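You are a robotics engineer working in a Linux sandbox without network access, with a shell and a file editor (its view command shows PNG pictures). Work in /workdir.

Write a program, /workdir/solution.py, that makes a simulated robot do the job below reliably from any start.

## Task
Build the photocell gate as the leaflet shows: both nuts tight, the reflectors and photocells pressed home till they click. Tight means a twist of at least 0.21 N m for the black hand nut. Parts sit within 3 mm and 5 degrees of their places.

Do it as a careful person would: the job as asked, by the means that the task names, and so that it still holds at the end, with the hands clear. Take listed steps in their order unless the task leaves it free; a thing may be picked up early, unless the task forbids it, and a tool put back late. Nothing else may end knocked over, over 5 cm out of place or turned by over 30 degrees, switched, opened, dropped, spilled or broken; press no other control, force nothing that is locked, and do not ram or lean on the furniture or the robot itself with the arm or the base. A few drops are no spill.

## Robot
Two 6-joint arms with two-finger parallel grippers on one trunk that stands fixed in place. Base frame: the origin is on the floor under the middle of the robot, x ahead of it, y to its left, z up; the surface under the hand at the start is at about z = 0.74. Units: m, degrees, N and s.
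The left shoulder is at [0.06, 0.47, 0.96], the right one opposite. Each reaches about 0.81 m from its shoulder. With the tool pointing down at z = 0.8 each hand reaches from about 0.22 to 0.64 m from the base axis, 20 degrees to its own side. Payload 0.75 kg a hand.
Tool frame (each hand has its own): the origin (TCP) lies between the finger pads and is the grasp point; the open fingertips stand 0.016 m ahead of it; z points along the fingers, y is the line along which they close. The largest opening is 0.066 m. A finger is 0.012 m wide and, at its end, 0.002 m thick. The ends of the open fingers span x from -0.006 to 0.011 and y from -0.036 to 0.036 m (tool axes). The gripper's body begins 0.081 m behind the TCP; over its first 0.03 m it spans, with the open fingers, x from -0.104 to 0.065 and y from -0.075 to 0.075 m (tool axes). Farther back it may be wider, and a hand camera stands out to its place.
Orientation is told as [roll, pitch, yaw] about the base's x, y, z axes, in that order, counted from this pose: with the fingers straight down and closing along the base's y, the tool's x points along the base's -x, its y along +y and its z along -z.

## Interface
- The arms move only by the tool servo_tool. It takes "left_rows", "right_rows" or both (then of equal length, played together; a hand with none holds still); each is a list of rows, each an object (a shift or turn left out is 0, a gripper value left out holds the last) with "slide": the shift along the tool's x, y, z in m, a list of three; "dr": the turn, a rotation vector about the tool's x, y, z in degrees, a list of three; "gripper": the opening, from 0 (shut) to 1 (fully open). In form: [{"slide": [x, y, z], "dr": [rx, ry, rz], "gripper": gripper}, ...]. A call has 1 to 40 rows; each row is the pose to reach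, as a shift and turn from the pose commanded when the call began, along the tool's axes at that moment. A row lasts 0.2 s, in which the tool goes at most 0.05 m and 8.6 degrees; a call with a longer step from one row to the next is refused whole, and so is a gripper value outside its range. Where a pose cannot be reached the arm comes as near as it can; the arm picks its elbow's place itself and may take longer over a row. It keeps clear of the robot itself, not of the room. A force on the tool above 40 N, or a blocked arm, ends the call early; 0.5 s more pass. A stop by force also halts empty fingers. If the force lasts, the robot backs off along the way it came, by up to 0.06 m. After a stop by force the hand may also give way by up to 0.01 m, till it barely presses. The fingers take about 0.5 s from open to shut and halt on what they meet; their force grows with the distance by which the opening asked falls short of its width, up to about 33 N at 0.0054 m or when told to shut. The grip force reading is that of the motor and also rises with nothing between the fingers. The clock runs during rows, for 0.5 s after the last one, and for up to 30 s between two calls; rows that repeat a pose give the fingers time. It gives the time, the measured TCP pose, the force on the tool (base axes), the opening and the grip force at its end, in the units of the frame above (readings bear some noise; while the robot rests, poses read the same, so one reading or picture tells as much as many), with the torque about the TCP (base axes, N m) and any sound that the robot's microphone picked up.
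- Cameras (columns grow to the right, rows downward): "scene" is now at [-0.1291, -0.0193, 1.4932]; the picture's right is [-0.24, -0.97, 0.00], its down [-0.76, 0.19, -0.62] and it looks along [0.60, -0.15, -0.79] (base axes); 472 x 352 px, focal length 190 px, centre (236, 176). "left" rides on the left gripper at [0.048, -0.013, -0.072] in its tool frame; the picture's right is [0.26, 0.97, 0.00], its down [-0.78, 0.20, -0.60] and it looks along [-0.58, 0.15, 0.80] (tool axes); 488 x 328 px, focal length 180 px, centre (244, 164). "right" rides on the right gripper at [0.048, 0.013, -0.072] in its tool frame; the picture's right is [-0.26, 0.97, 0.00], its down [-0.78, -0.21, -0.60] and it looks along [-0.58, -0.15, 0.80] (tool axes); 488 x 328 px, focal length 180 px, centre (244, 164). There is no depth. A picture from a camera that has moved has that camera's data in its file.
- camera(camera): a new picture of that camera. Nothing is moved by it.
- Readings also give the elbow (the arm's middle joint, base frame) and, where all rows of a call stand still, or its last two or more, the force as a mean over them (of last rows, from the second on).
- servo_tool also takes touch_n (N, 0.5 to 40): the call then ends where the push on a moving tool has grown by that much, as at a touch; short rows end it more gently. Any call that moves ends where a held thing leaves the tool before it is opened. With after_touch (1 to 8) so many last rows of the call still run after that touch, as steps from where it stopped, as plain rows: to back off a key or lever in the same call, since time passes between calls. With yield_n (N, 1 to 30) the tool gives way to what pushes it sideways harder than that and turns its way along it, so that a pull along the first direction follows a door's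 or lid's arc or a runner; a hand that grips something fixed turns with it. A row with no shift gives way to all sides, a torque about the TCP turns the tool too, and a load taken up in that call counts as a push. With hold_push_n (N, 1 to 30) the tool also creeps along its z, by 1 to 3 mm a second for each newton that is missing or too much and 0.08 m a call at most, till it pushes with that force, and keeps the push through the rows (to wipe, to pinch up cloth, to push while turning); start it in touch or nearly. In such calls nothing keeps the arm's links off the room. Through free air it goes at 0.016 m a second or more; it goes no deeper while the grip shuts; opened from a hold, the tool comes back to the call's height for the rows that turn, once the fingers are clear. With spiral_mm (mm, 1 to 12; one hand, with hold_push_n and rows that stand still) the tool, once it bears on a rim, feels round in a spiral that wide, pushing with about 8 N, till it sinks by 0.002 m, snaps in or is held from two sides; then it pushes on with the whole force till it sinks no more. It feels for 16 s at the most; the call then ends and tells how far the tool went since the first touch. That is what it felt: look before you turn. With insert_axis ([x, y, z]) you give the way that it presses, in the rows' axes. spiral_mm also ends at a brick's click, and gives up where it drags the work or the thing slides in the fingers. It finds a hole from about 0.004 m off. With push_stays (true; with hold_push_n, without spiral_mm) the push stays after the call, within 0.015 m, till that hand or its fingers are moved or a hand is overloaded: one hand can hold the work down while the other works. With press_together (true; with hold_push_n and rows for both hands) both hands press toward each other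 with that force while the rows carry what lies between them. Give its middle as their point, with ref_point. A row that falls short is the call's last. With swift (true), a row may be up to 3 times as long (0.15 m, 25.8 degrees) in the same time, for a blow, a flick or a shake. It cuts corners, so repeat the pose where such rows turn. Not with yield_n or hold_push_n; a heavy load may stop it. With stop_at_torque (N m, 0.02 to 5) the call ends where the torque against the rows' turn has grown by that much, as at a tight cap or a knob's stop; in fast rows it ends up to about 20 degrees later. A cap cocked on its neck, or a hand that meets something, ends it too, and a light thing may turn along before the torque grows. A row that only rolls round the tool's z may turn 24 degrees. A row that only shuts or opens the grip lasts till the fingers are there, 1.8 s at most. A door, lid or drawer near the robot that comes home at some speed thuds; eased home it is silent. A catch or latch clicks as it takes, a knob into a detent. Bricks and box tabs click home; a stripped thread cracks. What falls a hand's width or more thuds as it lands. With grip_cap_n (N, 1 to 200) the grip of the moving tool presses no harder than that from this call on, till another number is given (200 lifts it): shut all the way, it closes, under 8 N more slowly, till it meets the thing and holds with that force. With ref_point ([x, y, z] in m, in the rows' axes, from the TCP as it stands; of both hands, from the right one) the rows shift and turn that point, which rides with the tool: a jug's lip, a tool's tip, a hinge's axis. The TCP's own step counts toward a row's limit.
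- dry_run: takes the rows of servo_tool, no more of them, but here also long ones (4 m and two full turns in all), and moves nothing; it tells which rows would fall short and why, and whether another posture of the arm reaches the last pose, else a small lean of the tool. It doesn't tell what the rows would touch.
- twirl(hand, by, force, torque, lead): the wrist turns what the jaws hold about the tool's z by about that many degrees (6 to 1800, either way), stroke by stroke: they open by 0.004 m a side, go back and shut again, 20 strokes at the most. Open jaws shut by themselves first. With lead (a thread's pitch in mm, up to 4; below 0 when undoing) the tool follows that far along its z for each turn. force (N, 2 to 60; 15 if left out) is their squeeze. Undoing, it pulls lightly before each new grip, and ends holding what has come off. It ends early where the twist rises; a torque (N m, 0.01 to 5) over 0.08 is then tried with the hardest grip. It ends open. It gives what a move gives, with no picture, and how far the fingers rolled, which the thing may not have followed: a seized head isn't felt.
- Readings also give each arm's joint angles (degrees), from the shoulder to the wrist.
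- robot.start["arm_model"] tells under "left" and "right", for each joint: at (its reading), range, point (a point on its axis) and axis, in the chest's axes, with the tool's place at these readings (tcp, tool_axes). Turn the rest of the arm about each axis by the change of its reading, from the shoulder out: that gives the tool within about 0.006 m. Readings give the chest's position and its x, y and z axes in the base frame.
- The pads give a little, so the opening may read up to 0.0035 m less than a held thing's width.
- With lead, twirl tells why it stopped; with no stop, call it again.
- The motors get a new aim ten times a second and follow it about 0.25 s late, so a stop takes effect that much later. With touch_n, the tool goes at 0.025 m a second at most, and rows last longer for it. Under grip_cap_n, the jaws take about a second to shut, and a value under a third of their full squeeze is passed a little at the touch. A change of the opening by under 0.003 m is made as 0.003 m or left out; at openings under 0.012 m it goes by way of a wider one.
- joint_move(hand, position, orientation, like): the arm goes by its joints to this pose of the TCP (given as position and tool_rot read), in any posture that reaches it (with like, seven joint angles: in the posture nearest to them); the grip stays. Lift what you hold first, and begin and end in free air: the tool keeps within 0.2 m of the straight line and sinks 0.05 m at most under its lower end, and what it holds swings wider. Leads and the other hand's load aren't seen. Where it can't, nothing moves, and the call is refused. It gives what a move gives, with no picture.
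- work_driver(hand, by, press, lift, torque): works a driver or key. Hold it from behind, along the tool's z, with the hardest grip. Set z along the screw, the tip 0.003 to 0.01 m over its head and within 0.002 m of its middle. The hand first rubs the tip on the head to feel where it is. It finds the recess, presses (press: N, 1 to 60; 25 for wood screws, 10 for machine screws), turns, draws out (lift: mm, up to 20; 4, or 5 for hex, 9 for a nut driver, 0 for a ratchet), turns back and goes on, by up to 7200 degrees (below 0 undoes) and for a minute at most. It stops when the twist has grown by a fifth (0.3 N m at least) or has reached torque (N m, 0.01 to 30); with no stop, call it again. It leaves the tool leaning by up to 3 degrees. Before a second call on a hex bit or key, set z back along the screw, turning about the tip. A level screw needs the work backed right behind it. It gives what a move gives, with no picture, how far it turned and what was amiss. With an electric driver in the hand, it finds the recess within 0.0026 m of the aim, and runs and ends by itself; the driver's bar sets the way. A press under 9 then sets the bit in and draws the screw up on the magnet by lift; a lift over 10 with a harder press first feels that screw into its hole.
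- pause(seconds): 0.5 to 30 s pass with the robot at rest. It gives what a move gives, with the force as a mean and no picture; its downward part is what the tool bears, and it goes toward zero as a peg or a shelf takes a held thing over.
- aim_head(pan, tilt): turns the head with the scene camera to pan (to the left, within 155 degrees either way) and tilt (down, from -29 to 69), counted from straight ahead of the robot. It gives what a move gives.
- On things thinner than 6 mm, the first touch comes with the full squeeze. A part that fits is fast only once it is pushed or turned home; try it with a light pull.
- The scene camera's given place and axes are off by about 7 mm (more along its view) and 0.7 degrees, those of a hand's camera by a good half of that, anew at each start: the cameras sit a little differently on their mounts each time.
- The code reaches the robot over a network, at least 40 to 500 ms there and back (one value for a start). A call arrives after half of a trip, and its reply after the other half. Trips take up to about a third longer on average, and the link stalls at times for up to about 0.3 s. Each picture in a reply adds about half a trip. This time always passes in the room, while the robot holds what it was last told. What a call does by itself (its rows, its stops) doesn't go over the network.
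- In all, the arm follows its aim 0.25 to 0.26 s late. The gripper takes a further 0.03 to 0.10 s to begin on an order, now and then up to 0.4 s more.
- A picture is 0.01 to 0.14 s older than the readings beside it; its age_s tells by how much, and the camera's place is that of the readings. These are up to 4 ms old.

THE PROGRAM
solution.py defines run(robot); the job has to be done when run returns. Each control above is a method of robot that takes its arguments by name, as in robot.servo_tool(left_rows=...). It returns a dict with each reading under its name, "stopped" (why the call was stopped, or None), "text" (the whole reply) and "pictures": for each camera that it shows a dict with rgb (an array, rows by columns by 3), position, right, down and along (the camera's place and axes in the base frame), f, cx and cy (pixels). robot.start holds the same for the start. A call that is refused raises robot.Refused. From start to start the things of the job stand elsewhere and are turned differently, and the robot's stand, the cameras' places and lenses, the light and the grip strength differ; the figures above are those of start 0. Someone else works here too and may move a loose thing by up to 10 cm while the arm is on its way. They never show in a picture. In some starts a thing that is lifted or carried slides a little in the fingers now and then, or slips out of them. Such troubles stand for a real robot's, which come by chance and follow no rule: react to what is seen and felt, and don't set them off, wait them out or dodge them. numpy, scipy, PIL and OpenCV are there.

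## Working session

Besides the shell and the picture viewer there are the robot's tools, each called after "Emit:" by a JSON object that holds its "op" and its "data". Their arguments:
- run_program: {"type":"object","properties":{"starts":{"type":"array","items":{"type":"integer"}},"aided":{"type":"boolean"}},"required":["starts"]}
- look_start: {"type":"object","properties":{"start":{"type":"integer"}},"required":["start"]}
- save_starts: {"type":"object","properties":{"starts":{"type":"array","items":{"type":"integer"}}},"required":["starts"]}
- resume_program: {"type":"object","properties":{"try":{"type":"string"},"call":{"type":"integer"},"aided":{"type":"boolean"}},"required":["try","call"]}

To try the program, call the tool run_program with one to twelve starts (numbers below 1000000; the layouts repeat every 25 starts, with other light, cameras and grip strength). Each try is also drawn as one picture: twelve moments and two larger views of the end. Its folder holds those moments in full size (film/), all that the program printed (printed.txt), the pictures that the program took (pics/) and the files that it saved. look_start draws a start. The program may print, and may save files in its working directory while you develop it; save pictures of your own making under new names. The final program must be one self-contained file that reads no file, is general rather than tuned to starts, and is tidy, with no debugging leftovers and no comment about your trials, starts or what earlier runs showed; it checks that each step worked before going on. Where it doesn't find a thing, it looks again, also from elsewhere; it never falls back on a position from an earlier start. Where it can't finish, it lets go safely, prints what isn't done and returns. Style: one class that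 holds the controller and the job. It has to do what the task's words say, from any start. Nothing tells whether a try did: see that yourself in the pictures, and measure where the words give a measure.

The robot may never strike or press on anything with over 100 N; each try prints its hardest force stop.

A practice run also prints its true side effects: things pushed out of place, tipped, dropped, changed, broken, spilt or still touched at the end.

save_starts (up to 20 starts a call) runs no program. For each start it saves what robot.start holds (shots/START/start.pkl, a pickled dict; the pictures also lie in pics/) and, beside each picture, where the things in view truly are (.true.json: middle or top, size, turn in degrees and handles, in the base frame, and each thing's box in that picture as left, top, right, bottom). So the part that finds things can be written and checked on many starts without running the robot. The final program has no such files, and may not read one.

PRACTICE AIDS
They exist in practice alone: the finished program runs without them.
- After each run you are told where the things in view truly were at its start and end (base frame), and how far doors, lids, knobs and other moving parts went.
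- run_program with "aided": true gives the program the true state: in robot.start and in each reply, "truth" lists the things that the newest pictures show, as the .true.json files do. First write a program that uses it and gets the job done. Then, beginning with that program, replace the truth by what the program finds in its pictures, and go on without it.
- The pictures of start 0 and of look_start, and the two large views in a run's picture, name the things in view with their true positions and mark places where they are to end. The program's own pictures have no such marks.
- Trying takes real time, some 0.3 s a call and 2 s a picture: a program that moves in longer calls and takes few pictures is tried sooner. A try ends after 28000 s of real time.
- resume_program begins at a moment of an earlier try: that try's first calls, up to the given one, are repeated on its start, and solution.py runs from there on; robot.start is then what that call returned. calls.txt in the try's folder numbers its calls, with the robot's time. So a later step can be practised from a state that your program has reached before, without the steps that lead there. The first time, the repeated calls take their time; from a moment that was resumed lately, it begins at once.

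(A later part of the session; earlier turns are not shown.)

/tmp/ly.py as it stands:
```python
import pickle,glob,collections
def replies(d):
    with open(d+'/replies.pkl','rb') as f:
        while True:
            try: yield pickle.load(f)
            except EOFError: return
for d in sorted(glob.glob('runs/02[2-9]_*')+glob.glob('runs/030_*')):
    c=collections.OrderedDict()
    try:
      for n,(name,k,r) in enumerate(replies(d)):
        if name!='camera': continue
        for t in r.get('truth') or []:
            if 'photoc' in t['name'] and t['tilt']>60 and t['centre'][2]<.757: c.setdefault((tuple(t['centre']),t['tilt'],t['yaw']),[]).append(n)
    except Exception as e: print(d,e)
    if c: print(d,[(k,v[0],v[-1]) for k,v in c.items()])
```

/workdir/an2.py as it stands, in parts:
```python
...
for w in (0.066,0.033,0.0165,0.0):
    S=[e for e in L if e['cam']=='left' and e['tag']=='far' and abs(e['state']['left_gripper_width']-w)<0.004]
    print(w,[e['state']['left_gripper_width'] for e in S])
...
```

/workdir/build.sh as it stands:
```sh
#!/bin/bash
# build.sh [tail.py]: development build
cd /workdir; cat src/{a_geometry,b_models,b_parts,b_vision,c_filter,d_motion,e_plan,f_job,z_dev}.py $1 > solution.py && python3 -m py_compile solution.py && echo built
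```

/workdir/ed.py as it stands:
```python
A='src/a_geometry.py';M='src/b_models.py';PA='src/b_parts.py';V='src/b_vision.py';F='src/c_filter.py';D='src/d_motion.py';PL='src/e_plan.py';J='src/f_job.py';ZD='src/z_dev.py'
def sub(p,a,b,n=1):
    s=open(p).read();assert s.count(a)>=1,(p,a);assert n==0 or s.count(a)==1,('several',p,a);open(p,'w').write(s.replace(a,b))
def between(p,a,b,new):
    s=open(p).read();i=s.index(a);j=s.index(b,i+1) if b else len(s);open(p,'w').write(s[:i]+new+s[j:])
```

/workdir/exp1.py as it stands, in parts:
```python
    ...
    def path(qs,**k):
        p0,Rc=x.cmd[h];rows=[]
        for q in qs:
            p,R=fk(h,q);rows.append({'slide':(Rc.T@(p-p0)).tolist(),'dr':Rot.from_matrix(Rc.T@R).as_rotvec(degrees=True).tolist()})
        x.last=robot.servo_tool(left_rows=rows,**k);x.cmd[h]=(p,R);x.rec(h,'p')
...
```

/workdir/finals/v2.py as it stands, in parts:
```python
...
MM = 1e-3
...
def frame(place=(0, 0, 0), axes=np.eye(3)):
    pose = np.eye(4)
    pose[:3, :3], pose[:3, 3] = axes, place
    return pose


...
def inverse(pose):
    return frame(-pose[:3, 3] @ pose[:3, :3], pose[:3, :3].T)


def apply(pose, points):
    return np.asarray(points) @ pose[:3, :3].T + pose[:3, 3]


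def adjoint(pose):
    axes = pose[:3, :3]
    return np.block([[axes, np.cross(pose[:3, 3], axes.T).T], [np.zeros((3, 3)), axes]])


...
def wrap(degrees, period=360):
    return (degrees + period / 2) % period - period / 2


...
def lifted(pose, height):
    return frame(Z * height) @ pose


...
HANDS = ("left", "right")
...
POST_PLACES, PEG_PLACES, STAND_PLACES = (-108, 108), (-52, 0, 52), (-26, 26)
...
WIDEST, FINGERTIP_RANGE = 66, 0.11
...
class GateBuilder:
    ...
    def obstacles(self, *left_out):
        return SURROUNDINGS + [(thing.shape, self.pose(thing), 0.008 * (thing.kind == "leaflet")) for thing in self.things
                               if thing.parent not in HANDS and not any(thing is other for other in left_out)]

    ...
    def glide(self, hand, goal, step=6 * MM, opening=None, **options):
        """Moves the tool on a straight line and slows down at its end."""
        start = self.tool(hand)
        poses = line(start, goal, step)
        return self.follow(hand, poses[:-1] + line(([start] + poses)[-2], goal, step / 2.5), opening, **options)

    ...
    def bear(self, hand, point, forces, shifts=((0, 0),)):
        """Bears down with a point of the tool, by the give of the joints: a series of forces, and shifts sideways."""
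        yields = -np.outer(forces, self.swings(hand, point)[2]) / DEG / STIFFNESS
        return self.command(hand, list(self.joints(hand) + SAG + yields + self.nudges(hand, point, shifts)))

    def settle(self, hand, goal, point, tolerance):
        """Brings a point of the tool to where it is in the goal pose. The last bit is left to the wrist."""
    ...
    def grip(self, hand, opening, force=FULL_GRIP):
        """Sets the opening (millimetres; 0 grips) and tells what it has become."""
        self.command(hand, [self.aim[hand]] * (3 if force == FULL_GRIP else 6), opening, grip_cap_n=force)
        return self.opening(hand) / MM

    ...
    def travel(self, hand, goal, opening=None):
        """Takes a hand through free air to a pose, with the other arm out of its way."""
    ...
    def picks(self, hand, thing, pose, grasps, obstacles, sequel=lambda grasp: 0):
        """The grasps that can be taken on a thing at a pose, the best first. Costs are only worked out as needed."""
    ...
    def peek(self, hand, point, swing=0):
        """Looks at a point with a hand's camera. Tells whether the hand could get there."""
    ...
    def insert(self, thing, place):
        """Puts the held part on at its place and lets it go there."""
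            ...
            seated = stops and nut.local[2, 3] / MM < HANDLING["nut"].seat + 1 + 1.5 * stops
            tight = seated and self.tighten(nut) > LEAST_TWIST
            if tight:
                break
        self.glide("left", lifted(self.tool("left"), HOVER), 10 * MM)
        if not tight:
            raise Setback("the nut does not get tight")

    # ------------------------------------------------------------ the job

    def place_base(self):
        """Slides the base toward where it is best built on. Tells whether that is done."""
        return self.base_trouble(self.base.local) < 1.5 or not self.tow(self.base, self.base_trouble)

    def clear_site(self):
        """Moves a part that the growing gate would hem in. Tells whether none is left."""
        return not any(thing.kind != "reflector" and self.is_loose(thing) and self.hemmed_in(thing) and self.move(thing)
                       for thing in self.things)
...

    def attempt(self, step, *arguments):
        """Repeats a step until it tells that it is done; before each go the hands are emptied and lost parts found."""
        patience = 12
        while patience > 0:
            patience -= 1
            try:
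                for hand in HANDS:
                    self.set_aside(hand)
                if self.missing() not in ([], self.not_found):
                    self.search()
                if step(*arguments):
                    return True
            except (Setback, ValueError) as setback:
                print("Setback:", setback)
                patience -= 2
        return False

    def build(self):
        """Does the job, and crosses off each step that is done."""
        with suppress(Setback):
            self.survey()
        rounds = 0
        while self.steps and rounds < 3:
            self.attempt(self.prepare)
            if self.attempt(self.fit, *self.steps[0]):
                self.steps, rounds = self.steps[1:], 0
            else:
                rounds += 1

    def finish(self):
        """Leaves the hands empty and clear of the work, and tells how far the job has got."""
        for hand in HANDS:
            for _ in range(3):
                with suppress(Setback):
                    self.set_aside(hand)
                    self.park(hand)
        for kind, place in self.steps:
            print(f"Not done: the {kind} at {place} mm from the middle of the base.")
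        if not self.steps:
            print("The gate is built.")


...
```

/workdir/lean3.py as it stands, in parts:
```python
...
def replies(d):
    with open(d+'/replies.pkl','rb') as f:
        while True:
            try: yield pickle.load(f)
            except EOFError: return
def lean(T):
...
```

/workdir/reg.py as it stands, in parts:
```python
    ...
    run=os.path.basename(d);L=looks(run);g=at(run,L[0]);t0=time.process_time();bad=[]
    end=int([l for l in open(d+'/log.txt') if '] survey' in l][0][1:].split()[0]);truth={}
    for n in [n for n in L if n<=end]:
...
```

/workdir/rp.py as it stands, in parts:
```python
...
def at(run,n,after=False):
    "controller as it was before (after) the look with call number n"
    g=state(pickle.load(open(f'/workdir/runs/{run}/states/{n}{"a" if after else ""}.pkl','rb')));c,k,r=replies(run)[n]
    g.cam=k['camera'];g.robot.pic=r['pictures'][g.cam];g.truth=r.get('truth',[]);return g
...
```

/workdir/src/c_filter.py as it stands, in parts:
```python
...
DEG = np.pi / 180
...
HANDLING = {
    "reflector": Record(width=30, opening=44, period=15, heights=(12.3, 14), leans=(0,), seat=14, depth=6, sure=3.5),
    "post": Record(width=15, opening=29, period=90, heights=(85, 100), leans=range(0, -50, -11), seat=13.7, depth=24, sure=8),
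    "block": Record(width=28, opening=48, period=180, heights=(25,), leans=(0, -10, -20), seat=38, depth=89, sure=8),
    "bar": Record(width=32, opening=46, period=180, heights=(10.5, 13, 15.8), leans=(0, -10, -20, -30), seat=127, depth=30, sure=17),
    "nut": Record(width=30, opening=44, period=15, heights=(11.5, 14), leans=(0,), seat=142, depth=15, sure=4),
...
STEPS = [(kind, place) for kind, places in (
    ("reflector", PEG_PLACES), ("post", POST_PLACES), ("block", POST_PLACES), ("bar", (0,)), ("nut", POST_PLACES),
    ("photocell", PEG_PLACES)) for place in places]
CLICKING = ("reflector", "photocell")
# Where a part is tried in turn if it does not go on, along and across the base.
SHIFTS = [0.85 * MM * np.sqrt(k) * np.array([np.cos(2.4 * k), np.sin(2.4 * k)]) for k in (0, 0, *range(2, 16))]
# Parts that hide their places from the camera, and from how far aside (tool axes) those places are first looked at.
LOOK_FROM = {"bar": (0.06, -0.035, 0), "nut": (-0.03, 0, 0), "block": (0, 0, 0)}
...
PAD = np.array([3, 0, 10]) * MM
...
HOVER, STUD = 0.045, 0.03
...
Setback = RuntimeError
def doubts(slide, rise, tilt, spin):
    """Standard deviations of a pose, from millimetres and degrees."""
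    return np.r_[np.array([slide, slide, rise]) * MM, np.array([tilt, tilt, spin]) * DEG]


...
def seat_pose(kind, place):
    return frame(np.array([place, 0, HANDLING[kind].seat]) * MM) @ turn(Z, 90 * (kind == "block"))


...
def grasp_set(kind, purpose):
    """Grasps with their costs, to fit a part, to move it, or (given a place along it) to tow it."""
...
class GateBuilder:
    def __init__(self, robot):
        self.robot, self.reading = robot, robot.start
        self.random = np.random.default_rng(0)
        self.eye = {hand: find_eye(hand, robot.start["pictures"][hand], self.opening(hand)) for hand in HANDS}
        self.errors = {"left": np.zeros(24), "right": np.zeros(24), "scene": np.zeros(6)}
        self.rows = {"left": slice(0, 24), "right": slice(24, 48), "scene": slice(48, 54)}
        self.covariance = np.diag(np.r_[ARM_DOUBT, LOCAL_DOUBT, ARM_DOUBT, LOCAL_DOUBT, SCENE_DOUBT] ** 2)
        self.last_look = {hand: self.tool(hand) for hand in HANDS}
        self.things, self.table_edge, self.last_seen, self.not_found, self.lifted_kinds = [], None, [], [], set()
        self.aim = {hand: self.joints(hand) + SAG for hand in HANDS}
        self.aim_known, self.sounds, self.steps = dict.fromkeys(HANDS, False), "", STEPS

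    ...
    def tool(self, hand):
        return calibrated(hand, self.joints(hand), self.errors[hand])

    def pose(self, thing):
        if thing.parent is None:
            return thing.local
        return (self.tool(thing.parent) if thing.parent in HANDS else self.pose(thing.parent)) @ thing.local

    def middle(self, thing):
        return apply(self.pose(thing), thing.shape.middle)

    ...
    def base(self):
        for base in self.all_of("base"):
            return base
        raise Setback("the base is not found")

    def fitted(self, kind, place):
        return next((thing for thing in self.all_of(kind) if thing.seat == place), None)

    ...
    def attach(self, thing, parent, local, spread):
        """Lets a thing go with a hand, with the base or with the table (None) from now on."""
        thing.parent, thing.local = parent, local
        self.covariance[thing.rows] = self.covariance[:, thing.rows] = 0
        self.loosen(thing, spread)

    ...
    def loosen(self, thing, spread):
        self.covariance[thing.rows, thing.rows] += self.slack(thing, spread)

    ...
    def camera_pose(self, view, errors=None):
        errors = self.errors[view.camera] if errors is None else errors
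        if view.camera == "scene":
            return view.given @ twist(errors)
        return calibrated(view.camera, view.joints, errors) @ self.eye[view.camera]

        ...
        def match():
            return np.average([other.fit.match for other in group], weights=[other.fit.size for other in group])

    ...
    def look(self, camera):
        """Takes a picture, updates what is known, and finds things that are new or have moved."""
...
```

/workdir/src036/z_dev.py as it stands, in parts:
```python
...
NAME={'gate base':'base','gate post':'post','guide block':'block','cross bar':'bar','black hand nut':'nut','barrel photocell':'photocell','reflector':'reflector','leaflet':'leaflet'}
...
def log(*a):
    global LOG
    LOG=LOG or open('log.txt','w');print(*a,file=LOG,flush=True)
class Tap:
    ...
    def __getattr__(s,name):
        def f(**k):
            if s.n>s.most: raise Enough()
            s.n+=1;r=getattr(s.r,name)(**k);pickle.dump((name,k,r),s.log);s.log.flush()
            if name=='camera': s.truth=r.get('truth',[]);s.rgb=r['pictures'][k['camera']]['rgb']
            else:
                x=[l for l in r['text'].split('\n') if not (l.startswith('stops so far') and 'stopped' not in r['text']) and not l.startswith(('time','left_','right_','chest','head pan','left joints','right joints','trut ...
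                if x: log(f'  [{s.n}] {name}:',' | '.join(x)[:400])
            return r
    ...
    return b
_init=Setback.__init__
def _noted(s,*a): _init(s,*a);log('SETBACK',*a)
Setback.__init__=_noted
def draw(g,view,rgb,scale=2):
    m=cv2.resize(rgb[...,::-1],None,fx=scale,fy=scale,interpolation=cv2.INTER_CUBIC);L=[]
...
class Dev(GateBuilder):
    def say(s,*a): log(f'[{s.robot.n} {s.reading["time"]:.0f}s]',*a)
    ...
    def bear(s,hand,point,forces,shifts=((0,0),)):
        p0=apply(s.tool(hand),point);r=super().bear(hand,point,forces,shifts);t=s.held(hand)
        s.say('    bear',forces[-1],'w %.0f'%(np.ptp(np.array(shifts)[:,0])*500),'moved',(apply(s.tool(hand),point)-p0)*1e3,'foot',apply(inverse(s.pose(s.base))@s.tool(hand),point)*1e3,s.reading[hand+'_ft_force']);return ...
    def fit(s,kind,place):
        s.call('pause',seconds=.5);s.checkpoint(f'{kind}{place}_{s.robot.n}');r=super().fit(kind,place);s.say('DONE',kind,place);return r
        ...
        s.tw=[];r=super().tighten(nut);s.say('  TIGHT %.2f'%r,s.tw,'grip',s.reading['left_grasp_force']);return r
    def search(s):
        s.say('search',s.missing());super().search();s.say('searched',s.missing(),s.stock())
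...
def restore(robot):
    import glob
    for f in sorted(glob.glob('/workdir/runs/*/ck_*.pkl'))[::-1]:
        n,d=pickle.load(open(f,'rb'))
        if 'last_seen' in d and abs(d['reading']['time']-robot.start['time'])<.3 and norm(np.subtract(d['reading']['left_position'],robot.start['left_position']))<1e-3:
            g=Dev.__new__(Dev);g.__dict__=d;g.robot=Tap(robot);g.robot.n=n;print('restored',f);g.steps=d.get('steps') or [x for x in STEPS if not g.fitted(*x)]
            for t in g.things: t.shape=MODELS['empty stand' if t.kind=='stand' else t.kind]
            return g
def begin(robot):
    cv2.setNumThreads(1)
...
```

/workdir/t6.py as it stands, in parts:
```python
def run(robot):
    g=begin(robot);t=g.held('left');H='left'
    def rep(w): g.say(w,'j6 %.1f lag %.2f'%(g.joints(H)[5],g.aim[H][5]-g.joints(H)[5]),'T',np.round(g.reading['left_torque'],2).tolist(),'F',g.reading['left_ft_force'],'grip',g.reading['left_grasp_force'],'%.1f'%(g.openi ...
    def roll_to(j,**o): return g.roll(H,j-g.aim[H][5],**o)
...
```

```bash
cd /workdir && cat > /tmp/l4.py <<'E'
import sys;sys.path.insert(0,'/workdir')
from lean3 import *
d=glob.glob('runs/'+sys.argv[1])[0];a,b=int(sys.argv[2]),int(sys.argv[3])
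L={}
for l in open(d+'/log.txt'):
    m=re.match(r'\s*\[(\d+)',l)
    if m: L.setdefault(int(m[1]),[]).append(l.strip()[:110])
for n,(name,k,r) in enumerate(replies(d)):
    if a<=n<=b:
        x=r.get('truth') and lean(r['truth'])
        print(n,name,x and '%.1f'%x[0],r.get('left_ft_force'),r.get('left_position'),r.get('left_gripper_width'),' | '.join(L.get(n,[])))
E
python3 /tmp/l4.py 035_start137 788 809 | cut -c1-250; tail -5 runs/035_start137/log.txt | cut -c1-200
```

```text
788 servo_tool -0.9 [4.4, -7.4, 4.2] [0.337, 0.014, 0.8022] 0.0166 
789 servo_tool -0.9 [-0.8, 0.1, -6.2] [0.3366, 0.0153, 0.8266] 0.0166 
790 camera -0.9 None None None [790 1910s]   holds 16.6 in hand off [-0.2  0.2 -3.3  0.4 -0.5  0.1] 0.75 0.68
791 servo_tool -0.9 [1.5, -0.7, 4.0] [0.3411, 0.3422, 0.9642] 0.0166 
792 camera -0.9 None None None 
793 servo_tool -0.9 [3.6, -0.9, 1.7] [0.3394, 0.3411, 0.9506] 0.0166 
794 camera -0.9 None None None 
795 servo_tool -0.9 [0.8, 0.1, 0.7] [0.339, 0.3405, 0.9503] 0.0166 [795 1924s]     settle 1 [ 0.1 -0.9 -0.8] -> [ 0.6 -0.4 -0.5] | [795 1924s]   lined up [0. 0.] photocell est [ 51.8  -0.5 189.3] z-axis [-0.1 -0.1] yaw -29.9 fit 0.68 0.64 0.
796 servo_tool -0.9 [2.2, -0.7, 3.7] [0.3393, 0.3402, 0.9455] 0.0166 
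797 servo_tool -0.9 [2.3, -0.9, 2.7] [0.3389, 0.3401, 0.9432] 0.0166 
798 servo_tool -0.9 [1.2, -0.5, 4.7] [0.3395, 0.3399, 0.9408] 0.0166 
799 servo_tool -0.9 [1.8, -0.5, 3.6] [0.3396, 0.3403, 0.9379] 0.0166 
800 servo_tool -0.5 [1.7, 0.2, 3.3] [0.3391, 0.3399, 0.936] 0.0166 [800 1932s]   feel_in True sunk 9.8
801 servo_tool -0.9 [1.6, 0.0, 4.3] [0.3393, 0.3401, 0.9066] 0.0166 
802 servo_tool -0.9 [2.3, -1.8, 9.5] [0.3388, 0.3402, 0.9062] 0.0166 [802 1936s]     bear 12 w 0 moved [-0.6  0.  -0.4] foot [ 51.8  -0.5 102.4] [2.3, -1.8, 9.5]
803 servo_tool -1.9 [5.0, -3.0, 16.9] [0.3381, 0.3403, 0.9049] 0.0166 [803] servo_tool: heard: snap | [803 1938s]     bear 20 w 0 moved [-0.8  0.1 -1.3] foot [ 52.1   0.2 101.1] [5.0, -3.0, 16.9]
804 servo_tool -2.0 [3.0, -0.6, -2.3] [0.338, 0.3402, 0.9051] 0.0166 [804 1939s]     bear 0 w 0 moved [-0.1 -0.2  0.2] foot [ 51.9   0.4 101.3] [3.0, -0.6, -2.3] | [804 1939s]   press_home True sunk 40.6
805 servo_tool -2.0 [1.4, -0.4, 1.3] [0.3379, 0.3401, 0.9051] 0.0317 
806 servo_tool -2.0 [-1.1, -0.1, -5.9] [0.3379, 0.3398, 0.9525] 0.0317 
807 servo_tool -2.0 [3.5, -1.6, 1.3] [0.3381, 0.3397, 0.9526] 0.0656 
808 camera -2.0 None None None [808 1945s]   accept? photocell est [ 51.7   0.1 144.7] z-axis [-0.4  0.1] yaw -0.1 fit 0.76 0.50 0.73 TRUE [  | [808 1945s] DONE photocell 52
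809 servo_tool -2.0 [6.9, -2.2, 1.8] [0.2949, 0.4455, 1.0317] 0.0656 [809 1949s] LEFT []
[804 1939s]     bear 0 w 0 moved [-0.1 -0.2  0.2] foot [ 51.9   0.4 101.3] [3.0, -0.6, -2.3]
[804 1939s]   press_home True sunk 40.6
[808 1945s]   accept? photocell est [ 51.7   0.1 144.7] z-axis [-0.4  0.1] yaw -0.1 fit 0.76 0.50 0.73 TRUE [ 51.2   1.8 146. ] tilt 1 yaw -34
[808 1945s] DONE photocell 52
[809 1949s] LEFT []
```

```bash
cd /workdir && cat rp.py; cat ly.py | head -40
```

```text
# helpers to replay logged runs from checkpoints
from off import *
import glob,an14
def ck(run,pattern):
    out=[]
    for f in glob.glob(f'/workdir/runs/{run}/ck_{pattern}.pkl'): out.append(pickle.load(open(f,'rb')))
    return sorted(out,key=lambda x:x[0])
def state(d):
    g=GateBuilder.__new__(GateBuilder);g.__dict__=pickle.loads(pickle.dumps(d));g.robot=Fake({},{});g.__dict__.setdefault('lifted_kinds',set())
    for t in g.things: t.shape=MODELS['empty stand' if t.kind=='stand' else t.kind]
    return g
def replies(run): return an14.load(f'/workdir/runs/{run}/replies.pkl')
def P(p): return '(%.0f,%.0f,%.0f y%.0f t%.0f)'%(*p[:3,3]*1e3,heading(p[:3,0]),angle(p[:3,2],Z))
import functools
replies=functools.lru_cache(8)(replies)
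def at(run,n,after=False):
    "controller as it was before (after) the look with call number n"
    g=state(pickle.load(open(f'/workdir/runs/{run}/states/{n}{"a" if after else ""}.pkl','rb')));c,k,r=replies(run)[n]
    g.cam=k['camera'];g.robot.pic=r['pictures'][g.cam];g.truth=r.get('truth',[]);return g
def looks(run): return sorted(int(os.path.basename(f)[:-5]) for f in glob.glob(f'/workdir/runs/{run}/states/*a.pkl'))
def rectify(g,t,v,z0=-5,z1=90,w=16,s=10):
    pose=g.placed(v)[[x is t for x in g.things].index(True)];eye=inverse(pose)[:3,3];side=unit(np.cross(Z,eye))
    zz,uu=np.meshgrid(np.arange(z0,z1,1/s),np.arange(-w,w,1/s));pts=apply(pose,(zz[...,None]*Z+uu[...,None]*side)*MM)
    im=cv2.remap(g.robot.pic['rgb'][...,::-1],project(v,pts).astype(np.float32),None,cv2.INTER_CUBIC)
    im=(255*(im/255.)**.7).astype(np.uint8)
    for z in range(0,z1,5): im[:14 if z%10==0 else 7,int((z-z0)*s)]=(0,0,255)
    for u in range(-15,16,5): im[min(int((u+w)*s),len(im)-1),::6]=(255,0,0)
    return im
# replays logged looks at a lying photocell, from a state that does not know it yet
from rp import *
import sys
CASES=[("030_start76",764,783),("030_start76",771,783),("030_start76",774,783),("030_start83",668,722),("030_start83",700,722),("026_start26",739,743),("026_start44",665,679),("026_start44",815,835)]
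def lying(g): return [t for t in g.all_of('photocell') if t.parent is None and t.local[2,2]<.5]
ims=[];tot=[]
for run,a,b in CASES:
    L=[n for n in looks(run) if a<=n<=b]
    for seed in range(3):
        g=at(run,L[0]);g.random=np.random.default_rng(seed);out=[]
        g.things=[t for t in g.things if not any(t is u for u in lying(g))]
        for n in L:
            h=at(run,n)
            if any(t.parent in HANDS for t in h.things): continue
            g.things=[t for t in g.things if t.parent not in HANDS]
            g.reading=h.reading;g.robot.pic=h.robot.pic;v=g.look(h.cam)
            for t in lying(g):
                if t.fit:
                    d=norm(g.middle(t)-g.camera_pose(v)[:3,3]);out.append(f'{n}{"*" if d<.17 else ""}:{t.fit.match*100:.0f}/t{angle(t.local[:3,2],Z):.0f}{"" if g.fits(t.fit) else "!"}')
                    if d<.17:
                        tot.append((t.fit.match,g.fits(t.fit)))
                        if seed==0: ims.append(draw(g,v,h.robot.pic['rgb']))
        print(run,' '.join(out))
print('close looks',len(tot),'mean match %.2f'%np.mean([x[0] for x in tot]),'fails',sum(not x[1] for x in tot))
pickle.dump(ims,open('/tmp/ly_ims.pkl','wb'))
```

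```bash
cd /workdir && export OMP_NUM_THREADS=1 OPENBLAS_NUM_THREADS=1 && cat > lean4.py <<'E'
from rp import *
import re,lean3
SW=('post','bar','nut','photocell')
def doubt_lean(self,own=.3):
    sway=np.zeros(len(self.covariance))
    for t in self.things:
        if t.kind in SW and t.parent is self.base:
            place=t.seat if t.seat is not None else min(PEG_PLACES,key=lambda p:abs(p-t.local[0,3]/MM))
            self.attach(t,self.base,seat_pose(t.kind,place),doubts(own,.5,.2,1.5))
            sway[t.rows]=adjoint(inverse(t.local)@frame(Z*25*MM))[:,3]*DEG
    self.covariance+=np.outer(sway,sway);self.loosen(self.base,doubts(1.5,0,0,.5))
if __name__=='__main__':
  R=[]
  for d in sorted(sum([glob.glob(f'runs/{r}*') for r in sys.argv[1:]],[])):
    run=d[5:];out=[]
    for n in [int(m[1]) for m in re.finditer(r'\[(\d+) \d+s\]   accept\? photocell',open(d+'/log.txt').read())]:
        g=at(run,n);x=lean3.lean(g.truth)
        if not x: continue
        doubt_lean(g);v=g.look('left');bar=g.fitted('bar',0);s=np.sign(g.base.local[0,1])
        e=apply(bar.local,Z*12*MM)[1]*1e3*s;sd=np.sqrt(g.covariance[bar.rows,bar.rows][1,1])*1e3
        c=(inverse(g.base.local)@g.camera_pose(v))[:3,3]*1e3
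        R.append((x[0],e,sd,*c[:2]*[1,s]));out.append(f'{x[0]:.1f}/{e:.1f}±{sd:.1f}@{c[0]:.0f},{c[1]*s:.0f}')
    replies.cache_clear();print(run,' '.join(out),flush=True)
  R=np.array(R);print('err mean %.2f sd %.2f'%((R[:,1]-R[:,0]).mean(),(R[:,1]-R[:,0]).std()),'slope',np.polyfit(R[:,0],R[:,1],1))
E
(python3 lean4.py 034 > /tmp/a.txt 2>&1 & python3 lean4.py 035 > /tmp/b.txt 2>&1; wait); cat /tmp/a.txt /tmp/b.txt
```

```text
034_start144 -0.7/-0.7±0.2@-31,-43 -0.7/-0.3±0.2@11,-47 -0.6/-0.4±0.2@51,-46
034_start145 -0.7/-0.6±0.2@-39,-49 -1.5/-0.9±0.2@13,-51 -1.8/-0.9±0.2@50,-54
034_start146 -0.7/-0.8±0.2@-15,-26 -0.7/-0.0±0.2@39,-23 -0.5/-0.0±0.3@92,-25
034_start147 -0.6/-0.5±0.3@-21,-38 -1.5/-2.0±0.2@22,-48 -1.4/-1.3±0.3@73,-47
034_start148 0.0/0.0±0.2@-36,-46 0.0/0.2±0.2@15,-46 0.2/0.3±0.2@55,-50
034_start149 -0.3/0.1±0.3@-10,-24 -0.4/0.2±0.2@40,-23 -0.3/-0.0±0.3@87,-33
034_start150 0.0/-0.5±0.2@-38,-45 0.1/-0.4±0.2@15,-44 0.2/-0.1±0.2@55,-47
034_start151 -0.0/0.0±0.2@-61,-51 0.2/0.3±0.2@-10,-49 0.2/0.2±0.2@31,-47
034_start152 -0.4/-0.8±0.2@-30,-41 -0.5/-0.6±0.2@24,-40 -0.6/-0.4±0.2@64,-46
034_start153 0.0/-0.4±0.2@-44,-39 -0.0/-0.2±0.2@-2,-38 0.0/-0.0±0.2@50,-36
034_start154 -0.1/-0.2±0.2@-37,-48 -0.0/-0.3±0.2@14,-52 0.1/-0.1±0.2@53,-53
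034_start156 -0.3/-0.4±0.2@-31,-41 -0.6/-0.5±0.2@19,-40 -0.1/-0.3±0.2@73,-40
err mean 0.04 sd 0.34 slope [ 0.7  -0.08]
035_start132 0.5/-0.3±0.2@-24,-45 0.5/-0.3±0.2@12,-48 0.6/-0.1±0.2@67,-48
035_start133 -0.4/-0.6±0.2@-30,-44 -0.4/-0.7±0.2@24,-45 0.0/-0.2±0.2@65,-50
035_start134 -0.9/-0.9±0.2@-23,-45 -0.9/-0.6±0.2@30,-46 0.2/0.3±0.2@69,-53
035_start135 -0.3/-0.6±0.2@-41,-51 -0.4/-0.7±0.2@11,-52 -0.5/-0.5±0.2@49,-54
035_start136 -0.8/-0.7±0.2@-28,-43 -0.7/-0.7±0.2@25,-41 -0.9/-0.9±0.2@66,-47
035_start137 -0.9/-1.1±0.2@-29,-43 -0.9/-1.0±0.2@24,-44 -2.0/-1.3±0.2@63,-50
035_start138 0.1/-0.4±0.2@-28,-44 0.1/-0.1±0.2@14,-48 0.1/-0.1±0.2@64,-49
035_start139 -1.1/-1.7±0.2@-33,-43 -1.2/-1.9±0.2@18,-42 -1.2/-1.5±0.2@59,-48
035_start140 -0.0/-0.2±0.2@-24,-44 0.2/0.0±0.2@16,-48 0.1/0.0±0.2@67,-50
035_start141 0.0/-0.6±0.2@-32,-47 0.1/-0.2±0.2@6,-51 -0.1/-0.4±0.2@59,-52
035_start142 0.6/-0.1±0.2@-6,-26 0.6/-0.2±0.2@38,-38 0.7/-0.3±0.2@90,-39
035_start143 -1.8/-1.4±0.2@-54,-54 -1.8/-1.1±0.2@-0,-53 -1.3/-0.9±0.2@27,-45
err mean -0.23 sd 0.40 slope [ 0.59 -0.39]
```

```bash
cd /workdir && python3 - <<'E'
from ed import *
sub(J,'''    # ------------------------------------------------------------ the job
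''','''    def lean(self):
        """How far the top of the gate stands beside the middle line of the base."""
        return apply(self.fitted("bar", 0).local, Z * 0.03)[1]

    def look_at_lean(self):
        """Finds out anew, from two sides, how the posts lean with all that they carry."""
        sway, bar = np.zeros(len(self.covariance)), self.fitted("bar", 0)
        for thing in self.things:
            if thing.seat is not None and thing.kind in SWAYING:
                self.attach(thing, self.base, seat_pose(thing.kind, thing.seat), doubts(0.3, 0.5, 0.2, 1.5))
                sway[thing.rows] = adjoint(inverse(thing.local) @ frame(Z * SOCKET))[:, 3] * DEG
        self.covariance += np.outer(sway, sway)
        self.loosen(self.base, doubts(1.5, 0, 0, 0.5))
        for swing in (80, -80):
            self.peek("left", self.middle(self.base), swing)
        if self.covariance[bar.rows, bar.rows][1, 1] > (0.7 * MM) ** 2:
            raise Setback("the gate is not seen well")

    def shift_top(self):
        """Takes the lean out of the gate by its middle photocell, with a push that keeps the base down."""
        cell, opening = self.fitted("photocell", 0), HANDLING["photocell"].opening
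        for _, grasp in islice(self.picks("left", cell, self.pose(cell), grasp_set("photocell", "fit"), self.obstacles(cell),
                                          lambda grasp: 20 * abs(grasp[1, 1])), 1):
            self.travel("left", lifted(self.pose(cell) @ grasp, HOVER), WIDEST)
            self.look("left")
            self.glide("left", self.pose(cell) @ grasp, opening=opening)
            self.settle("left", self.pose(cell) @ grasp, PAD, 1.2 * MM)
            self.grip("left", 0)
            across = self.base.local[:3, 1]
            goal = apply(self.tool("left"), PAD) @ across - self.lean()
            for _ in range(8):
                miss = goal - apply(self.tool("left"), PAD) @ across
                if abs(miss) > 0.3 * MM:
                    self.bear("left", PAD, [10, 10, 10], [across[:2] * (miss + 0.5 * MM * np.sign(miss))])
            self.bear("left", PAD, [5, 0])
            self.grip("left", opening)
            self.glide("left", lifted(self.tool("left"), HOVER), 10 * MM)

    # ------------------------------------------------------------ the job
''')
sub(J,'''    def attempt(self, step, *arguments):''','''    def straighten(self):
        """Rights the finished gate, whose posts have play in their sockets. Tells whether it was seen to be upright."""
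        self.look_at_lean()
        upright = abs(self.lean()) < MOST_LEAN
        if not upright:
            self.shift_top()
        return upright

    def attempt(self, step, *arguments):''')
sub(J,'''                rounds += 1
''','''                rounds += 1
        self.upright = not self.steps and self.attempt(self.straighten)
''')
sub(J,'''            print("The gate is built.")''','''            print("The gate is built." if self.upright else "Not done: setting the finished gate upright.")''')
sub(F,'''self.aim_known, self.sounds, self.steps = dict.fromkeys(HANDS, False), "", STEPS''','''self.aim_known, self.sounds, self.steps, self.upright = dict.fromkeys(HANDS, False), "", STEPS, False''')
sub(F,'''CLICKING = ("reflector", "photocell")
''','''CLICKING = ("reflector", "photocell")
# What sways as one when the posts lean, the height about which it does, and how far its top may stand aside.
SWAYING, SOCKET, MOST_LEAN = ("post", "bar", "nut", "photocell"), 25 * MM, 1.3 * MM
''')
sub(ZD,'''_init=Setback.__init__
def _noted(s,*a): _init(s,*a);log('SETBACK',*a)
Setback.__init__=_noted
''','''class Setback(RuntimeError):
    def __init__(s,*a): super().__init__(*a);log('SETBACK',*a)
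def true_lean(T,base):
    g=lambda k,z0,z1:[t for t in T if k==NAME[t['name']] and z0<t['centre'][2]<z1]
    b=g('base',0,1);bar=g('bar',.87,.88)
    if not b or not bar: return '?'
    y=np.radians(b[0]['yaw']);v=np.array([-np.sin(y),np.cos(y),0]);v*=np.sign(v@base[:3,1])
    M=lambda L:np.mean([t['centre'] for t in L],0)
    return '%.1f base %s %s posts %s'%((M(bar+g('nut',.889,.91)+g('photocell',.884,.887))-M(b+g('reflector',.76,.762)))@v*1e3,b[0]['centre'],b[0]['yaw'],[(round(wrap(t['yaw']-b[0]['yaw'],90)),t['centre'][2]) for t in g('post',.82,.83)])
''')
sub(ZD,'''s.n+=1;r=getattr(s.r,name)(**k);''','''s.n+=1;r=getattr(s.r,name)(**k);s.live=r.get('truth',[]);''')
sub(ZD,'''    def search(s):''','''    def look_at_lean(s):
        super().look_at_lean();b=s.fitted('bar',0);s.say('LEAN %.2f +-%.2f'%(s.lean()*1e3,s.covariance[b.rows,b.rows][1,1]**.5*1e3),'TRUE',true_lean(s.robot.live,s.base.local))
    def shift_top(s):
        s.shifting=True;super().shift_top();s.shifting=False;s.say('  shifted: TRUE',true_lean(s.robot.live,s.base.local))
    def search(s):''')
sub(ZD,''',s.reading[hand+'_ft_force']);return r
    def fit''',''',s.reading[hand+'_ft_force'],getattr(s,'shifting',0) and true_lean(s.robot.live,s.base.local) or '');return r
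    def fit''')
E
cat > tl.py <<'E'

def run(robot):
    g=begin(robot);g.survey=lambda:None;g.upright=False
    try:
        g.build()
        for off in (-3.2,3.2,-2.2,2.2):
            g.say('=== leaning on purpose',off);g.lean=lambda:Dev.lean(g)-off*MM;g.shift_top();del g.lean
            g.say('=== straighten',g.attempt(g.straighten))
        g.finish()
    except Exception: traceback.print_exc(file=__import__('sys').stdout)
E
./build.sh tl.py
```

```text
built
```

Emit:
{"op": "resume_program", "data": {"try": "035_start137", "call": 764, "aided": true}}

```text
start 137: the program ran to its end; ended at 2004 s after 68 calls; force stops 0; side effects: none; picture: runs/037_start137/film.png
truly, at the start (base frame, m): gate base middle [0.392, 0.091, 0.759], turned -55.0 degrees; gate post middle [0.56, 0.296, 0.816], turned -90.0 degrees; guide block middle [0.629, 0.252, 0.755], turned 110.0 degrees; gate post middle [0.56, 0.244, 0.816], turned -90.0 degrees; guide block middle [0.562, 0.41, 0.755], turned 97.0 degrees; cross bar middle [0.58, 0.035, 0.747], turned -90.0 degrees; black hand nut middle [0.227, -0.122, 0.748], turned -126.0 degrees; black hand nut middle [0.311, -0.114, 0.748], turned -67.0 degrees; barrel photocell middle [0.459, -0.15, 0.783], turned -14.0 degrees; reflector middle [0.597, -0.389, 0.747], turned -111.0 degrees; barrel photocell middle [0.294, -0.311, 0.783], turned -2.0 degrees; reflector middle [0.397, -0.089, 0.747], turned 77.0 degrees; barrel photocell middle [0.642, -0.032, 0.783], turned -105.0 degrees
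truly, at the end (base frame, m): gate base middle [0.35, 0.292, 0.759], turned -75.0 degrees; gate post middle [0.323, 0.396, 0.825], turned -77.0 degrees; guide block middle [0.377, 0.187, 0.793], turned 103.0 degrees; gate post middle [0.377, 0.188, 0.825], turned -77.0 degrees; guide block middle [0.322, 0.396, 0.793], turned 103.0 degrees; cross bar middle [0.35, 0.292, 0.875], turned -75.0 degrees; black hand nut middle [0.323, 0.396, 0.891], turned 97.0 degrees; black hand nut middle [0.377, 0.188, 0.891], turned -93.0 degrees; barrel photocell middle [0.363, 0.241, 0.885], turned 36.0 degrees; reflector middle [0.337, 0.342, 0.761], turned -35.0 degrees; barrel photocell middle [0.337, 0.342, 0.885], turned 57.0 degrees; reflector middle [0.363, 0.241, 0.761], turned 121.0 degrees; barrel photocell middle [0.35, 0.292, 0.885], turned -73.0 degrees; reflector middle [0.35, 0.292, 0.761], turned -45.0 degrees
restored /workdir/runs/035_start137/ck_photocell52_764.pkl
Traceback (most recent call last):
  File "solution.py", line 2154, in run
    g.say('=== leaning on purpose',off);g.lean=lambda:Dev.lean(g)-off*MM;g.shift_top();del g.lean
                                                                         ~~~~~~~~~~~^^
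  File "solution.py", line 2115, in shift_top
    s.shifting=True;super().shift_top();s.shifting=False;s.say('  shifted: TRUE',true_lean(s.robot.live,s.base.local))
                    ~~~~~~~~~~~~~~~~~^^
  File "solution.py", line 1915, in shift_top
    self.look("left")
    ~~~~~~~~~^^^^^^^^
  File "solution.py", line 2069, in look
    os.makedirs('states',exist_ok=True);open(f'states/{s.robot.n+1}.pkl','wb').write(slim(s));v=super().look(camera);open(f'states/{s.robot.n}a.pkl','wb').write(slim(s));os.makedirs('seen',exist_ok=True);cv2.imwrite(f'seen/{s.robot.n:04d}.jpg',draw(s,v,s.robot.rgb));return v
                                                                                     ~~~~^^^
  File "solution.py", line 2040, in slim
    b=pickle.dumps(d)
AttributeError: Can't get local object 'run.<locals>.<lambda>'
```

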